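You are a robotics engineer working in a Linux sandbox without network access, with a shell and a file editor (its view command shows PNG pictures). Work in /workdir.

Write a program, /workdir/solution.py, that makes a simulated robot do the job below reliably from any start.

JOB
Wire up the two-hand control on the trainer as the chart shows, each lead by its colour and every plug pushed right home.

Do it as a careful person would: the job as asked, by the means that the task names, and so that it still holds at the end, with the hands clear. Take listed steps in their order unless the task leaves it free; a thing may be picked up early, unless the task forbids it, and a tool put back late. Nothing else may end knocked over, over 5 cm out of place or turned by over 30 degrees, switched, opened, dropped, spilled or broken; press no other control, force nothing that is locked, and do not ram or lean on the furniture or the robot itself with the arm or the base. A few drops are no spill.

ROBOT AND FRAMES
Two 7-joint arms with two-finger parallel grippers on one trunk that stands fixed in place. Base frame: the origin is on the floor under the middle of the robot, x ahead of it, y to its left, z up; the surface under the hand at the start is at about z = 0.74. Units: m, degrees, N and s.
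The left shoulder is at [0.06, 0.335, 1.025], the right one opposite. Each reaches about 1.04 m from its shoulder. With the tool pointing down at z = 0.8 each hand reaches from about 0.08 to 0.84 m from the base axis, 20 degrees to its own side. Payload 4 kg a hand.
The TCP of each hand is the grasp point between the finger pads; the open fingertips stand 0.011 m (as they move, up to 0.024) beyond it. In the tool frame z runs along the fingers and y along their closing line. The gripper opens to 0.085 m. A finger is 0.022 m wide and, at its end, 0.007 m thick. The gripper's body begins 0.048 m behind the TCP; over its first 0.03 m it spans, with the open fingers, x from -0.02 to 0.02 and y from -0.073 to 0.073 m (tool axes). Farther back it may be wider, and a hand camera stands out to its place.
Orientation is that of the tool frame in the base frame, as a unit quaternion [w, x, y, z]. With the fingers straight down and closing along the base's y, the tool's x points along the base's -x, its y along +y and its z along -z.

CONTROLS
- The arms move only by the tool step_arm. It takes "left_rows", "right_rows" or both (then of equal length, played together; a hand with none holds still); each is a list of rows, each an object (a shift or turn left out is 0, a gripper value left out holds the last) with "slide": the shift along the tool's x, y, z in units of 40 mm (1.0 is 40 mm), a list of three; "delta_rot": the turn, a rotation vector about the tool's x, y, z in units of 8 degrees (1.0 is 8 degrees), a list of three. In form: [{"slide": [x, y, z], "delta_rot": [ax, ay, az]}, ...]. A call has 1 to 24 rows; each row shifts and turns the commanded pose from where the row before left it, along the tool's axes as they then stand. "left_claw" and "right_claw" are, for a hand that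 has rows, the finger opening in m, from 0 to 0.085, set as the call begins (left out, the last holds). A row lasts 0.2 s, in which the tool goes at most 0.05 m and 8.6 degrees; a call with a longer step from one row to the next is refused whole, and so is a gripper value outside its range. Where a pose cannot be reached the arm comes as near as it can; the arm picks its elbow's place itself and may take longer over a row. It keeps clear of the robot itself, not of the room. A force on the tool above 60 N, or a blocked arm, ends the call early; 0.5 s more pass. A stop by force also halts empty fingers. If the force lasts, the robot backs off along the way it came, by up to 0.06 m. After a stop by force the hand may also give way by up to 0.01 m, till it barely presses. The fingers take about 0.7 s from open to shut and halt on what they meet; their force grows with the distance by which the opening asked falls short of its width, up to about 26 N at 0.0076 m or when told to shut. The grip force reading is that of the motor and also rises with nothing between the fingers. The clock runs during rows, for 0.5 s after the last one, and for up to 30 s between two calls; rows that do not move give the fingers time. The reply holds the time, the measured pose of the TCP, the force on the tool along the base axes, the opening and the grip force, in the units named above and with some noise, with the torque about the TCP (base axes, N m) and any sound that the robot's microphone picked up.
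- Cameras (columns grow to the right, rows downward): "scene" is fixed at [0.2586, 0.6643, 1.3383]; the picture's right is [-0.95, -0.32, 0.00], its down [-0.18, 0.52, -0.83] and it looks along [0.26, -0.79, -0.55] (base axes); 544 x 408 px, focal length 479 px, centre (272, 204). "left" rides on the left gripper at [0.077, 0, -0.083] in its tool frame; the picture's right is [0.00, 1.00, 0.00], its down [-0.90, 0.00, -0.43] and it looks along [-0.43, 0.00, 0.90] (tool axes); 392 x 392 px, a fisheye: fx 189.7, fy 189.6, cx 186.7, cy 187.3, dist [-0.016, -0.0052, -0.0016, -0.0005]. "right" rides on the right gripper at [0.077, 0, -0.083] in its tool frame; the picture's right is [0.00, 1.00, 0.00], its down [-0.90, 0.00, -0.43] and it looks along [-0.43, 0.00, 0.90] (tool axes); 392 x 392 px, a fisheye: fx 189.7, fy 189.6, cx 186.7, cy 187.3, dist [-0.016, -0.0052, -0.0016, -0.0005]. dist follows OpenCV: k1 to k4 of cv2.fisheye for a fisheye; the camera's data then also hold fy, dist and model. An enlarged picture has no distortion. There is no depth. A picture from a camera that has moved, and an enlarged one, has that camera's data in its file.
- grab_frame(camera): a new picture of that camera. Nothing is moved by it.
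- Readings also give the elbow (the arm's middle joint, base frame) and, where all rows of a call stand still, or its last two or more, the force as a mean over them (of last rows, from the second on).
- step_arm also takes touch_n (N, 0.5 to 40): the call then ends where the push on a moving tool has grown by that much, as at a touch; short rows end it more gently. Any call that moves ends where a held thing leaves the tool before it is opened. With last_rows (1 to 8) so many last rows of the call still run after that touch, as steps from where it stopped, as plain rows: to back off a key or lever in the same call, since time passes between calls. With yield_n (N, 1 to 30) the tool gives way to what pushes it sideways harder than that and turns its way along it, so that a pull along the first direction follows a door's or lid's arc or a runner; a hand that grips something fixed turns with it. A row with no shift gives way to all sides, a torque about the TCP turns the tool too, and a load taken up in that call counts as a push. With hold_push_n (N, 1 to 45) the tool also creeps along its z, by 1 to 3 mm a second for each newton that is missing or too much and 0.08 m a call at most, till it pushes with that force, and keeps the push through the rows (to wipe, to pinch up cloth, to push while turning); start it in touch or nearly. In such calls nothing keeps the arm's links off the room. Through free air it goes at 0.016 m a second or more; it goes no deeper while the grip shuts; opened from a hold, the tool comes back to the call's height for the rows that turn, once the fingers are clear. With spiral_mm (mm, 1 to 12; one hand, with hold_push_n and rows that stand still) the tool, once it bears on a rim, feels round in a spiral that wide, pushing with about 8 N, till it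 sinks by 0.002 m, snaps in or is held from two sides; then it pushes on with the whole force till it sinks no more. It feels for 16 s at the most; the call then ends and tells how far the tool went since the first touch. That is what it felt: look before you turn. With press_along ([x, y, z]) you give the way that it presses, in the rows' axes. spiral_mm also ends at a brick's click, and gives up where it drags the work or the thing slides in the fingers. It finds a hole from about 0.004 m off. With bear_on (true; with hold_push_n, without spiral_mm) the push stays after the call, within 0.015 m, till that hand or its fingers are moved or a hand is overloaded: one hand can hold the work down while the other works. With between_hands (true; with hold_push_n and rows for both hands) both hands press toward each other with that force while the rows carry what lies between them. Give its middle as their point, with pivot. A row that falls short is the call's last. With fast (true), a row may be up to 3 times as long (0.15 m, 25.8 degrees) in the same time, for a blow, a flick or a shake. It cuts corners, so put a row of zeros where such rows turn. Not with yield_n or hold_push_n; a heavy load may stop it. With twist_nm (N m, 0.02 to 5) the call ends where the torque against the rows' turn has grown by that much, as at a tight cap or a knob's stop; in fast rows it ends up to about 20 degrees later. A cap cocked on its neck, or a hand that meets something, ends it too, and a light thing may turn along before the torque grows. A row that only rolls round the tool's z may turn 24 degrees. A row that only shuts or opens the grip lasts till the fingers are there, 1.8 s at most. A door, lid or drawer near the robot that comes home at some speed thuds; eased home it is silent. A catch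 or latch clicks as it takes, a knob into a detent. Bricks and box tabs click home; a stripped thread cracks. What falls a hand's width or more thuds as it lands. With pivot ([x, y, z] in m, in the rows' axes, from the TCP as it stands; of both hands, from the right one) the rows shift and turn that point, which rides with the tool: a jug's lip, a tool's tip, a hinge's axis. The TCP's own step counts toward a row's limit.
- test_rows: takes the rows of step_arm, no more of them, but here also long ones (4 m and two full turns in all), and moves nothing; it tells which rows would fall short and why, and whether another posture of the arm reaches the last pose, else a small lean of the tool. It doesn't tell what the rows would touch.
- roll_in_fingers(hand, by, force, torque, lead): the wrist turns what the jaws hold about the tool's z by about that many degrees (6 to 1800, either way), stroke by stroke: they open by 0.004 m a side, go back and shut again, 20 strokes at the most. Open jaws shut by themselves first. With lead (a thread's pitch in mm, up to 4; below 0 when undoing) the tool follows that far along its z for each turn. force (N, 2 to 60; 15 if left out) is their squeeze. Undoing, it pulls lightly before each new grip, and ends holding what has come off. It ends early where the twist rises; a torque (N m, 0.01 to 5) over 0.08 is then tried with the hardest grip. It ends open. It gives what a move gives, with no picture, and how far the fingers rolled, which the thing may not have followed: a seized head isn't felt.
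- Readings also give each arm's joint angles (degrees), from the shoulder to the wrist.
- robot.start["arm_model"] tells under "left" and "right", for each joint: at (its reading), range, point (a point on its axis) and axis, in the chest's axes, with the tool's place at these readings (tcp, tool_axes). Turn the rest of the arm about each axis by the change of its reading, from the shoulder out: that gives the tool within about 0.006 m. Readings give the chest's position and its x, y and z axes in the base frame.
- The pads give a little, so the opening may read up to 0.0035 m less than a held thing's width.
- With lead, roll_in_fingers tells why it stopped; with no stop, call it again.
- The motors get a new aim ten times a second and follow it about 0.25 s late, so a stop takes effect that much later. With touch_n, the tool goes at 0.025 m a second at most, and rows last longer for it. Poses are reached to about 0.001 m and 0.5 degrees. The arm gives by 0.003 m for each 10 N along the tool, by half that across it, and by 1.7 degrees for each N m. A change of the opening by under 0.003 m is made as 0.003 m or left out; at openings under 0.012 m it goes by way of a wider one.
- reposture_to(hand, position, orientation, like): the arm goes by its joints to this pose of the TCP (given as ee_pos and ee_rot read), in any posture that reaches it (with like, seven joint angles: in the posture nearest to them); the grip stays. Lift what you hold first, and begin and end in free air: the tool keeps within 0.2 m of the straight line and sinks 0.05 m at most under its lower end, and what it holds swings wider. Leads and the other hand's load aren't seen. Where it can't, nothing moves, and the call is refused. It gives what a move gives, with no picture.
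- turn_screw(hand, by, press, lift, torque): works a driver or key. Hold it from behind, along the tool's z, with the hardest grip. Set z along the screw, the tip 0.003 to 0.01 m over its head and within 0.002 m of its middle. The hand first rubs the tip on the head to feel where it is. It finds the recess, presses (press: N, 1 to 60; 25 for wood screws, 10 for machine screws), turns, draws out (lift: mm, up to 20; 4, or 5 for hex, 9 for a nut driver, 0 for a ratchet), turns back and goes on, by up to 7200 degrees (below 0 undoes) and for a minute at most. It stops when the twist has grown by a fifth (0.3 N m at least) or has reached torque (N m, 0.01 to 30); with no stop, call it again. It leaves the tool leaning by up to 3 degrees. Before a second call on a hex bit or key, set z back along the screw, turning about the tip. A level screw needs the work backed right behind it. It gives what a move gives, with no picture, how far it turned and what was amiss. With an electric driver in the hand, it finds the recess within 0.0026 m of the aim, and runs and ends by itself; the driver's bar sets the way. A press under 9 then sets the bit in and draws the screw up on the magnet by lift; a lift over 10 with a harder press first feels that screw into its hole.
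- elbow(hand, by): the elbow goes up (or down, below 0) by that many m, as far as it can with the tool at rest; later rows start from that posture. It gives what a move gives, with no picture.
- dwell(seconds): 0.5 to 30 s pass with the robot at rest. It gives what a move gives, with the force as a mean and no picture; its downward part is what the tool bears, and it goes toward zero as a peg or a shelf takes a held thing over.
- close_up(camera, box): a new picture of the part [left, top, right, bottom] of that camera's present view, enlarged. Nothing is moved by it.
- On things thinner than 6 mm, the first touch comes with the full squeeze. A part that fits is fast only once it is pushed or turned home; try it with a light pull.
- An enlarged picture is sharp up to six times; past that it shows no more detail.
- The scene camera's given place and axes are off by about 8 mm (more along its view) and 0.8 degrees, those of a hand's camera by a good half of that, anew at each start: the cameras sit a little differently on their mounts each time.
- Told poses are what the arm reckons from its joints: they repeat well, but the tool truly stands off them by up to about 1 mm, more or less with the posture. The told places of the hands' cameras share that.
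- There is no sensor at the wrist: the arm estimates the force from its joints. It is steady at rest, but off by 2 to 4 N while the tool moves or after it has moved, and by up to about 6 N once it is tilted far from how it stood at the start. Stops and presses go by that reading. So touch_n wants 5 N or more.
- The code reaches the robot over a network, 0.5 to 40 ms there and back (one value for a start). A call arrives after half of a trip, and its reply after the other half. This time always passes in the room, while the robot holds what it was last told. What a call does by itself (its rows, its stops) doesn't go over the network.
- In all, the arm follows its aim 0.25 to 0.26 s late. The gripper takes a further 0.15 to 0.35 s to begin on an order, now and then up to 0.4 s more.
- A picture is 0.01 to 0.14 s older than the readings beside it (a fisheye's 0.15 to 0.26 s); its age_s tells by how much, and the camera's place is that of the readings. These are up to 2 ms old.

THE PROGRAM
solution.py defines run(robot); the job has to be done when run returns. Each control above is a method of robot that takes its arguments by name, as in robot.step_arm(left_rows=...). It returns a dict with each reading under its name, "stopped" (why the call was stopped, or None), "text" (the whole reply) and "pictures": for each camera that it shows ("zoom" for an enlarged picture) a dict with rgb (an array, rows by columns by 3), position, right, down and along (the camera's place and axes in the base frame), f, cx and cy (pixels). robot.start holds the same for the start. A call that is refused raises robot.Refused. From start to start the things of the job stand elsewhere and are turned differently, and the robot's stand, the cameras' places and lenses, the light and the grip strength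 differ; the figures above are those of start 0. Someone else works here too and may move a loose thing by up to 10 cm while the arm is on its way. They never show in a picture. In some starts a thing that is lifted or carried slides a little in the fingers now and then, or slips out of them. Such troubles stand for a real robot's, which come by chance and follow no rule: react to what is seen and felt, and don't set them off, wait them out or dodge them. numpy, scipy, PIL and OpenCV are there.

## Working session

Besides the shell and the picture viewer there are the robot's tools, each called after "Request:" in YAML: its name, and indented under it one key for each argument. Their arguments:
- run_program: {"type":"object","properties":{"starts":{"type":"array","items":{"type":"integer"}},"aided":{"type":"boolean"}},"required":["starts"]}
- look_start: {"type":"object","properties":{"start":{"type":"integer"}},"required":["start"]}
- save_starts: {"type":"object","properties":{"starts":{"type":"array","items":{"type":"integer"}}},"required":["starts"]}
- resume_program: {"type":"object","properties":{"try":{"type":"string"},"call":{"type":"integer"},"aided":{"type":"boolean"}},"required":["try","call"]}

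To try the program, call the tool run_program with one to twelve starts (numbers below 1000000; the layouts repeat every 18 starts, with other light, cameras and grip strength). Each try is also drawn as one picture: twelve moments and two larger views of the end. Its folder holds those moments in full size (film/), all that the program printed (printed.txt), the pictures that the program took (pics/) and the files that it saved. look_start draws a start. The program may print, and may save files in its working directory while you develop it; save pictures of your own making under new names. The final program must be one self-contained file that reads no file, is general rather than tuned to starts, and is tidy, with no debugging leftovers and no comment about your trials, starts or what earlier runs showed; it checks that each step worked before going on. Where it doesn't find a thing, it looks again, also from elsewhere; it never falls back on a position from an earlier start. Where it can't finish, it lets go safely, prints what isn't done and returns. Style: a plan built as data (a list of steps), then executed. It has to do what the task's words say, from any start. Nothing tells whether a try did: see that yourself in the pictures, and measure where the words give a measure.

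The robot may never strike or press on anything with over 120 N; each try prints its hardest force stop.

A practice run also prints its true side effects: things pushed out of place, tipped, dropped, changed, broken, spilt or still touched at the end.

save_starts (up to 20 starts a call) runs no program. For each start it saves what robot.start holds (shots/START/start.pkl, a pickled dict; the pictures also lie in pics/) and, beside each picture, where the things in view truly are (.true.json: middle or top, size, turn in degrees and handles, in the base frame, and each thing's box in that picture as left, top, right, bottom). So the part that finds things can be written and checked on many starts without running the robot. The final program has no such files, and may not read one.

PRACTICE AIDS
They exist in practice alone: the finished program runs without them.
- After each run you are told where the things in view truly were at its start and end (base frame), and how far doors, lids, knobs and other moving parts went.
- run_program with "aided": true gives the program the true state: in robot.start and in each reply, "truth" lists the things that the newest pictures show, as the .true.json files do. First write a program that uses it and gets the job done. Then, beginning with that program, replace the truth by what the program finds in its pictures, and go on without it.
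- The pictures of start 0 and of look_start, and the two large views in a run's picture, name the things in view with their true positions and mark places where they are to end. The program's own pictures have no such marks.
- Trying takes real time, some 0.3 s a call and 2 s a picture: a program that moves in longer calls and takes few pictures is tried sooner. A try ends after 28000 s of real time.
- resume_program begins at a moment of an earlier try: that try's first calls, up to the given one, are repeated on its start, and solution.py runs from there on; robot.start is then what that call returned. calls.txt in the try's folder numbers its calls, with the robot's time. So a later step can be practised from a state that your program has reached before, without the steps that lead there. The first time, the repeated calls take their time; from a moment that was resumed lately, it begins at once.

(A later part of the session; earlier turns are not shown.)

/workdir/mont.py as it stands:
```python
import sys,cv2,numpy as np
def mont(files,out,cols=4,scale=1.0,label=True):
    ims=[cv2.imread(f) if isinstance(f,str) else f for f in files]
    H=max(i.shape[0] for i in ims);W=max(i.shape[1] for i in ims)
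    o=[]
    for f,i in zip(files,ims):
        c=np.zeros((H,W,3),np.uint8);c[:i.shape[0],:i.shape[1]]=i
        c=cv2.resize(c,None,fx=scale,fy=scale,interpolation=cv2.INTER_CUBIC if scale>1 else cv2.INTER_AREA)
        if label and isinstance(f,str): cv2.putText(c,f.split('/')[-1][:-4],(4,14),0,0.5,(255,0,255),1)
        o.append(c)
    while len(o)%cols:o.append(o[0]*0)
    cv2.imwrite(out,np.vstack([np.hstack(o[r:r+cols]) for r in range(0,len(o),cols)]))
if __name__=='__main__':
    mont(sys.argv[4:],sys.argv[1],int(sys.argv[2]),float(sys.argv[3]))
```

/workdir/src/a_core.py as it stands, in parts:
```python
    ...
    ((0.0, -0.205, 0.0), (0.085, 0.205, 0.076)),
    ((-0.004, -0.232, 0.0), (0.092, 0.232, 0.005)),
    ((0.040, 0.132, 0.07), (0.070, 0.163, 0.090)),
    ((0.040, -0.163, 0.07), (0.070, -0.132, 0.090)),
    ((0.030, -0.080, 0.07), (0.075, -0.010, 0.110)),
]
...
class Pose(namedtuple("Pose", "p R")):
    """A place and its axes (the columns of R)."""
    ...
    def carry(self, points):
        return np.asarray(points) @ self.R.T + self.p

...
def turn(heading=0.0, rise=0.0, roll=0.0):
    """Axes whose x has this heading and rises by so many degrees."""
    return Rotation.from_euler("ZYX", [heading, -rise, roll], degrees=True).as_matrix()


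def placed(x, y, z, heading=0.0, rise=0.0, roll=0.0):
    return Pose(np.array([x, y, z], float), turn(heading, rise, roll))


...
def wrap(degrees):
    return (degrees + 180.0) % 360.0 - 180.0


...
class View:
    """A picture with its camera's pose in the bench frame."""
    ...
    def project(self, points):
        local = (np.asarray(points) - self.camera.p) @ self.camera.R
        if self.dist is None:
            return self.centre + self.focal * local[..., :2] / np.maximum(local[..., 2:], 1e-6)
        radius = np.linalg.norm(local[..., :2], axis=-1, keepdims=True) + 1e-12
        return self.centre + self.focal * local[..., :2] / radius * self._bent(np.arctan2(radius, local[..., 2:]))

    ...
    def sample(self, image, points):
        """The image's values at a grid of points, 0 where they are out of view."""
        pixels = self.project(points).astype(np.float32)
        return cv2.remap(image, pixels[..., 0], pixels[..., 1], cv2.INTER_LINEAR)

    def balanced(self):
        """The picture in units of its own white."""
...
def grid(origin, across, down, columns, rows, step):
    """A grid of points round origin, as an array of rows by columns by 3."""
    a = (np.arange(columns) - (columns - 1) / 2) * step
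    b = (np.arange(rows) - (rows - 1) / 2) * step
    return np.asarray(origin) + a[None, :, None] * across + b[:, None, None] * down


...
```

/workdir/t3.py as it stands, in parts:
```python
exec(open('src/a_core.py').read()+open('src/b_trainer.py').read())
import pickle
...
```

View /workdir/v/m.png

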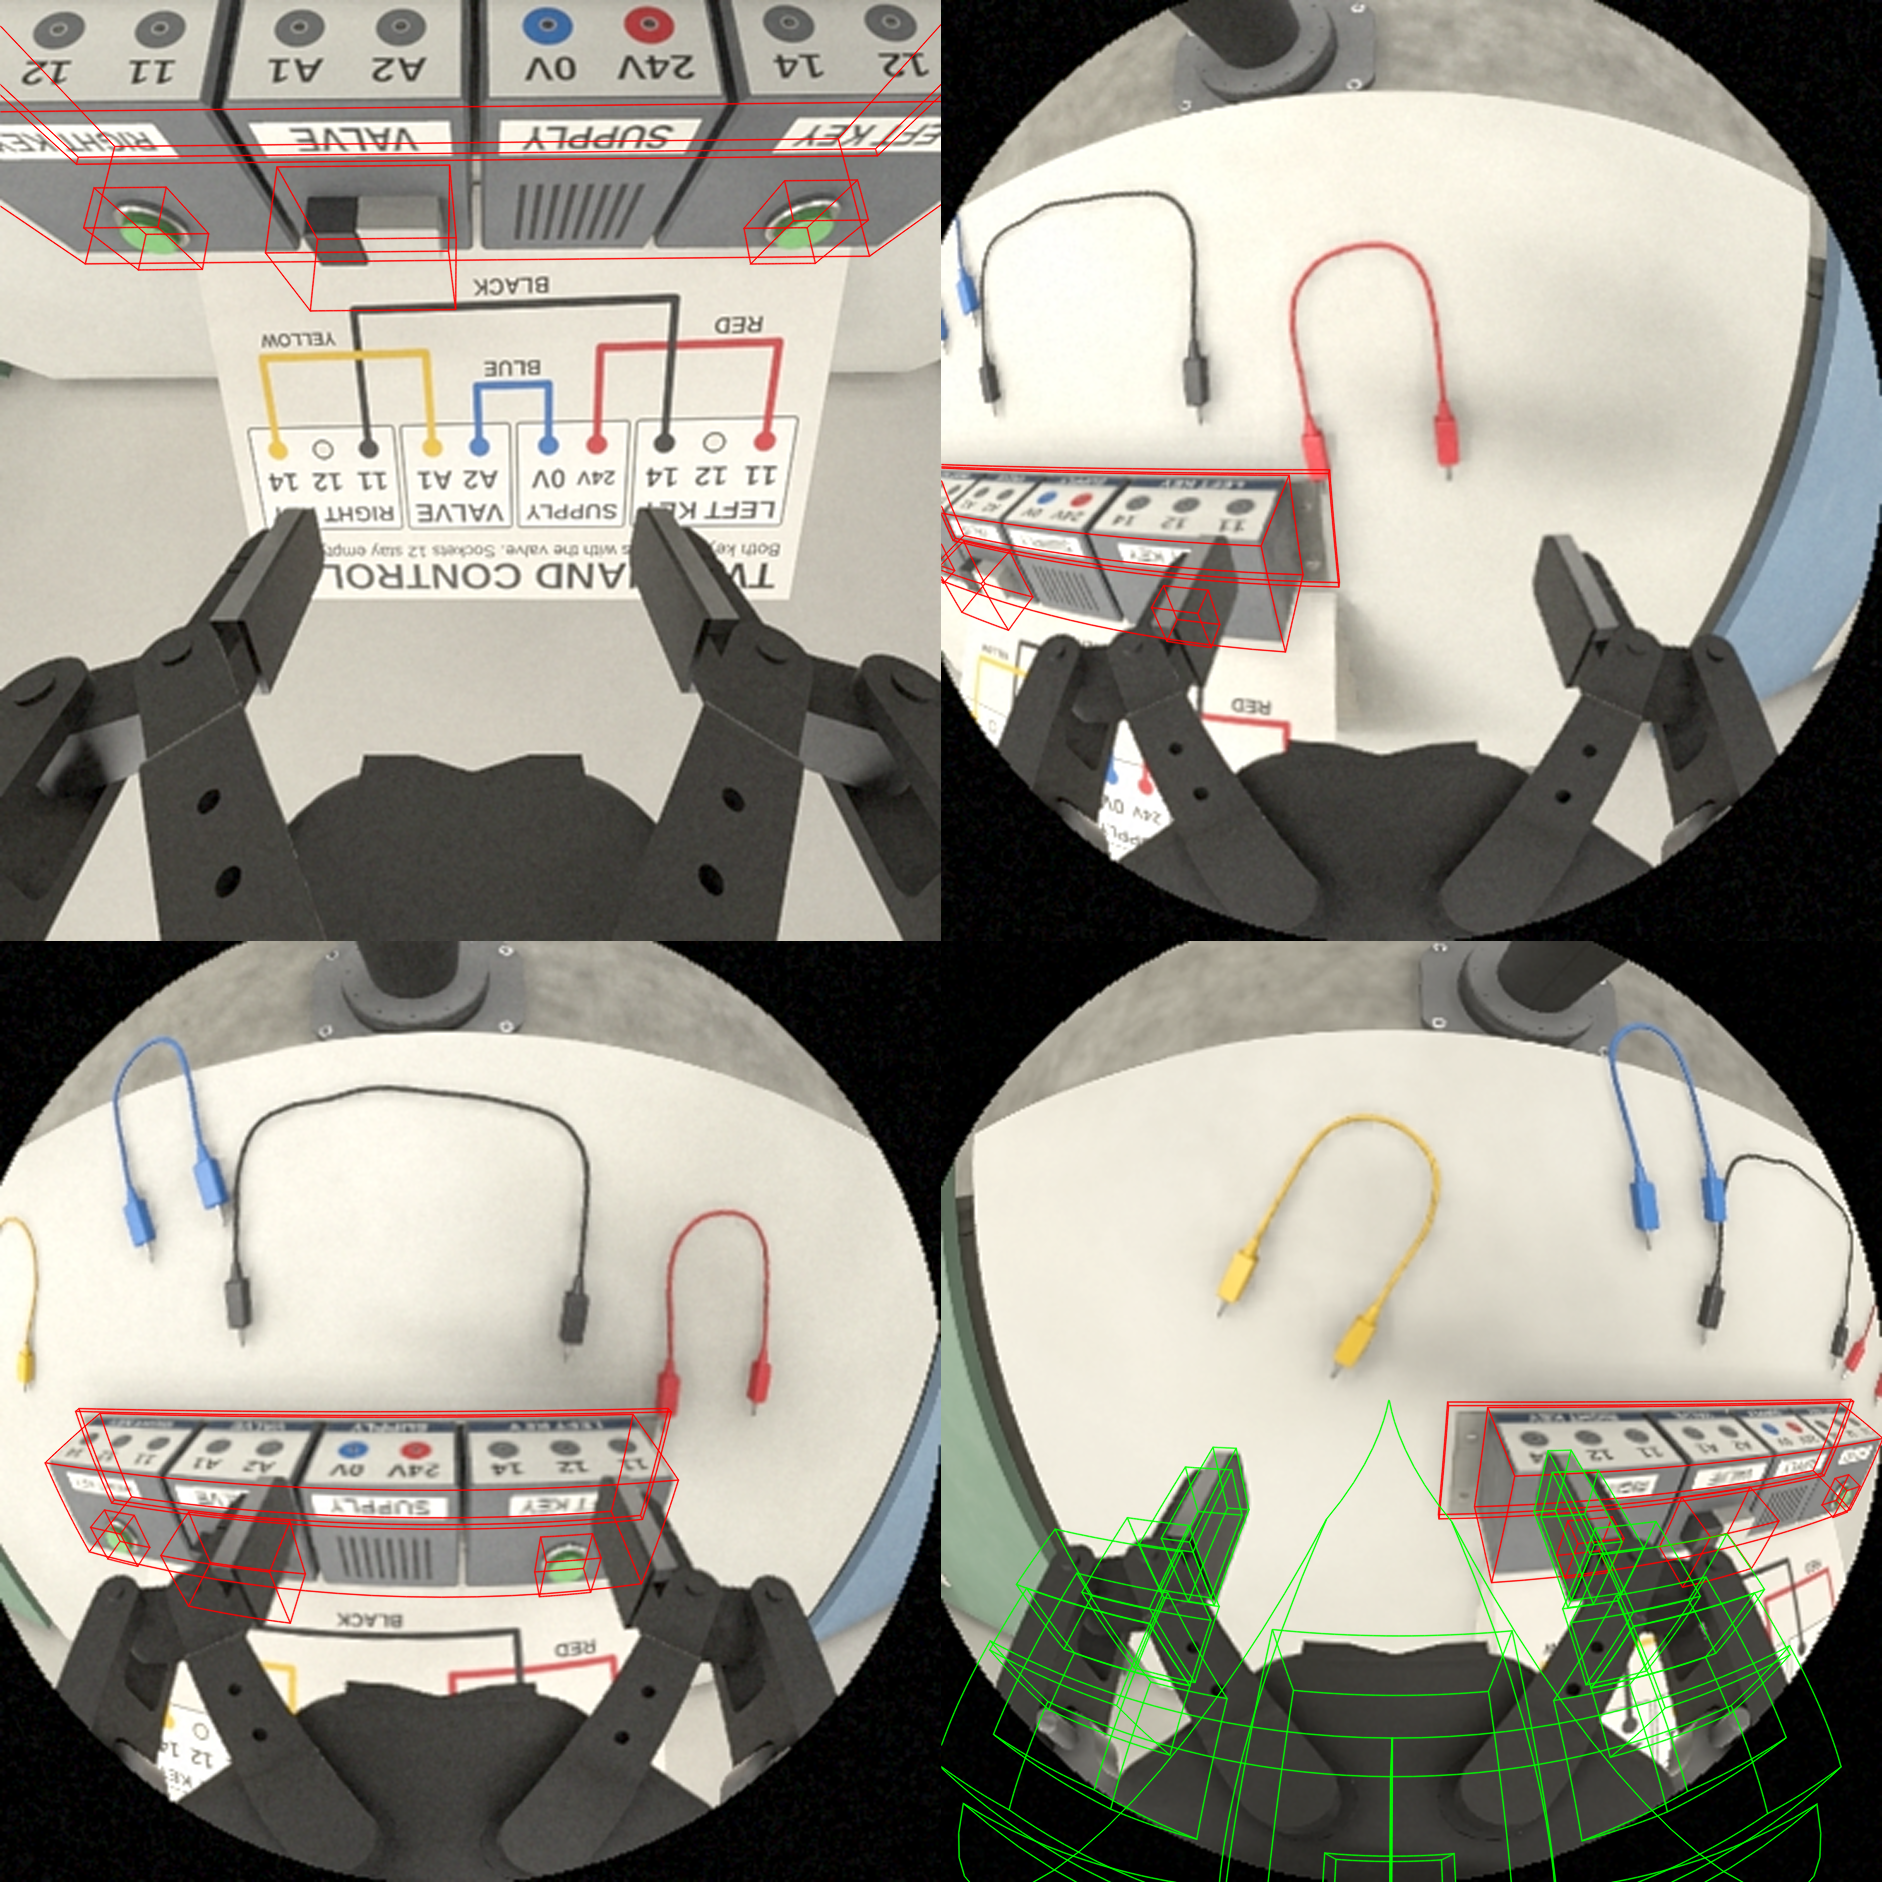

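```bash
cd /workdir && python3 - <<'E'
s=open('src/a_core.py').read()
s=s.replace("((-0.004, -0.232, 0.0), (0.092, 0.232, 0.005)),","((0.0, -0.229, 0.0), (0.085, 0.229, 0.004)),").replace("((0.030, -0.080, 0.07), (0.075, -0.010, 0.110)),","((0.040, -0.072, 0.07), (0.075, -0.012, 0.100)),")
open('src/a_core.py','w').write(s)
E
cat > dl.py <<'E'
exec(open('src/a_core.py').read()+open('src/b_trainer.py').read()+(open('src/c_plugs.py').read() if __import__('os').path.exists('src/c_plugs.py') else ''))
import pickle,glob,time
from mont import mont
def V(d):
    v=View(d['pic'],Pose(*d['bench']),d['mount']);v.tool=Pose(*d['tool']);v.width=d['width'];return v
def datasets():
    for f in sorted(glob.glob('runs/00[89]_*/data.pkl')):
        yield f.split('/')[1],pickle.load(open(f,'rb'))
def true_plugs(d,D,col=None):
    out=[]
    for t in d['truth']:
        if 'plug' in t['name'] and (col is None or t['name'].startswith(col)):
            hd=wrap(t['yaw']+90);u=turn(hd)[:,0];c=np.array(t['centre'])-D['true']-0.002*u
            out.append((t['name'].split()[0],placed(*c,hd)))
    return out
E
cat > t6.py <<'E'
exec(open('dl.py').read())
from collections import defaultdict
S=defaultdict(list)
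for n,D in datasets():
    for d in D['views']:
        if d['tag'] in 'A B G H S'.split():
            v=V(d);b=v.balanced()
            P=v.tool@Pose(*d['inhand']) if 'inhand' in d else min([p for c,p in true_plugs(d,D,d['col'])],key=lambda p:np.linalg.norm(v.project(p.p)-196))
            px=v.sample(b,P.carry(grid([0,0,0.0065],X,Y,20,5,0.001))).reshape(-1,3)
            S[d['col'],d['tag']].append(np.median(px,0))
        if d['tag']=='survey':
            v=V(d);b=v.balanced()
            for c,P in true_plugs(d,D):
                if np.linalg.norm(v.project(P.p)-190)<130:
                    S[c,'survey'].append(np.median(v.sample(b,P.carry(grid([0,0,0.003],X,Y,16,3,0.001))).reshape(-1,3),0))
for k in sorted(S):
    a=np.array(S[k]);print(k,len(a),a.min(0).round(2),np.median(a,0).round(2),a.max(0).round(2))
E
python3 t6.py
```

```text
('black', 'A') 10 [0.28 0.28 0.3 ] [0.32 0.32 0.33] [0.35 0.35 0.36]
('black', 'B') 10 [0.15 0.14 0.15] [0.18 0.18 0.18] [0.2 0.2 0.2]
('black', 'G') 30 [0.1  0.09 0.09] [0.15 0.14 0.14] [0.17 0.17 0.17]
('black', 'H') 30 [0.1  0.09 0.09] [0.13 0.13 0.12] [0.17 0.17 0.16]
('black', 'S') 20 [0.09 0.09 0.1 ] [0.14 0.13 0.13] [0.17 0.17 0.17]
('black', 'survey') 43 [0.18 0.18 0.18] [0.28 0.28 0.29] [0.52 0.52 0.54]
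('blue', 'A') 9 [0.21 0.4  0.77] [0.24 0.45 0.88] [0.27 0.5  0.94]
('blue', 'B') 9 [0.17 0.38 0.75] [0.19 0.41 0.79] [0.22 0.46 0.91]
('blue', 'G') 27 [0.11 0.19 0.33] [0.15 0.32 0.6 ] [0.21 0.36 0.72]
('blue', 'H') 27 [0.09 0.2  0.35] [0.15 0.28 0.55] [0.2  0.33 0.64]
('blue', 'S') 18 [0.1  0.23 0.46] [0.15 0.32 0.65] [0.19 0.36 0.7 ]
('blue', 'survey') 47 [0.17 0.36 0.69] [0.27 0.49 0.9 ] [0.43 0.63 1.05]
('red', 'A') 9 [0.99 0.28 0.32] [1.   0.3  0.34] [1.02 0.33 0.37]
('red', 'B') 9 [0.68 0.15 0.19] [0.78 0.19 0.22] [0.98 0.23 0.28]
('red', 'G') 27 [0.43 0.09 0.11] [0.54 0.13 0.15] [0.58 0.17 0.19]
('red', 'H') 27 [0.36 0.07 0.08] [0.47 0.11 0.12] [0.51 0.15 0.17]
('red', 'S') 18 [0.5  0.09 0.11] [0.57 0.13 0.15] [0.7  0.17 0.19]
('red', 'survey') 34 [0.7  0.17 0.2 ] [0.88 0.22 0.26] [1.06 0.44 0.47]
('yellow', 'A') 8 [1.   0.79 0.2 ] [1.07 0.85 0.23] [1.11 0.88 0.27]
('yellow', 'B') 8 [0.89 0.68 0.11] [0.96 0.73 0.12] [1.04 0.81 0.17]
('yellow', 'G') 24 [0.66 0.51 0.05] [0.74 0.57 0.11] [0.87 0.66 0.17]
('yellow', 'H') 24 [0.54 0.42 0.03] [0.61 0.46 0.08] [0.7  0.53 0.12]
('yellow', 'S') 16 [0.57 0.42 0.04] [0.66 0.51 0.07] [0.74 0.56 0.11]
('yellow', 'survey') 31 [0.91 0.71 0.14] [1.05 0.87 0.23] [1.14 0.92 0.4 ]
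```

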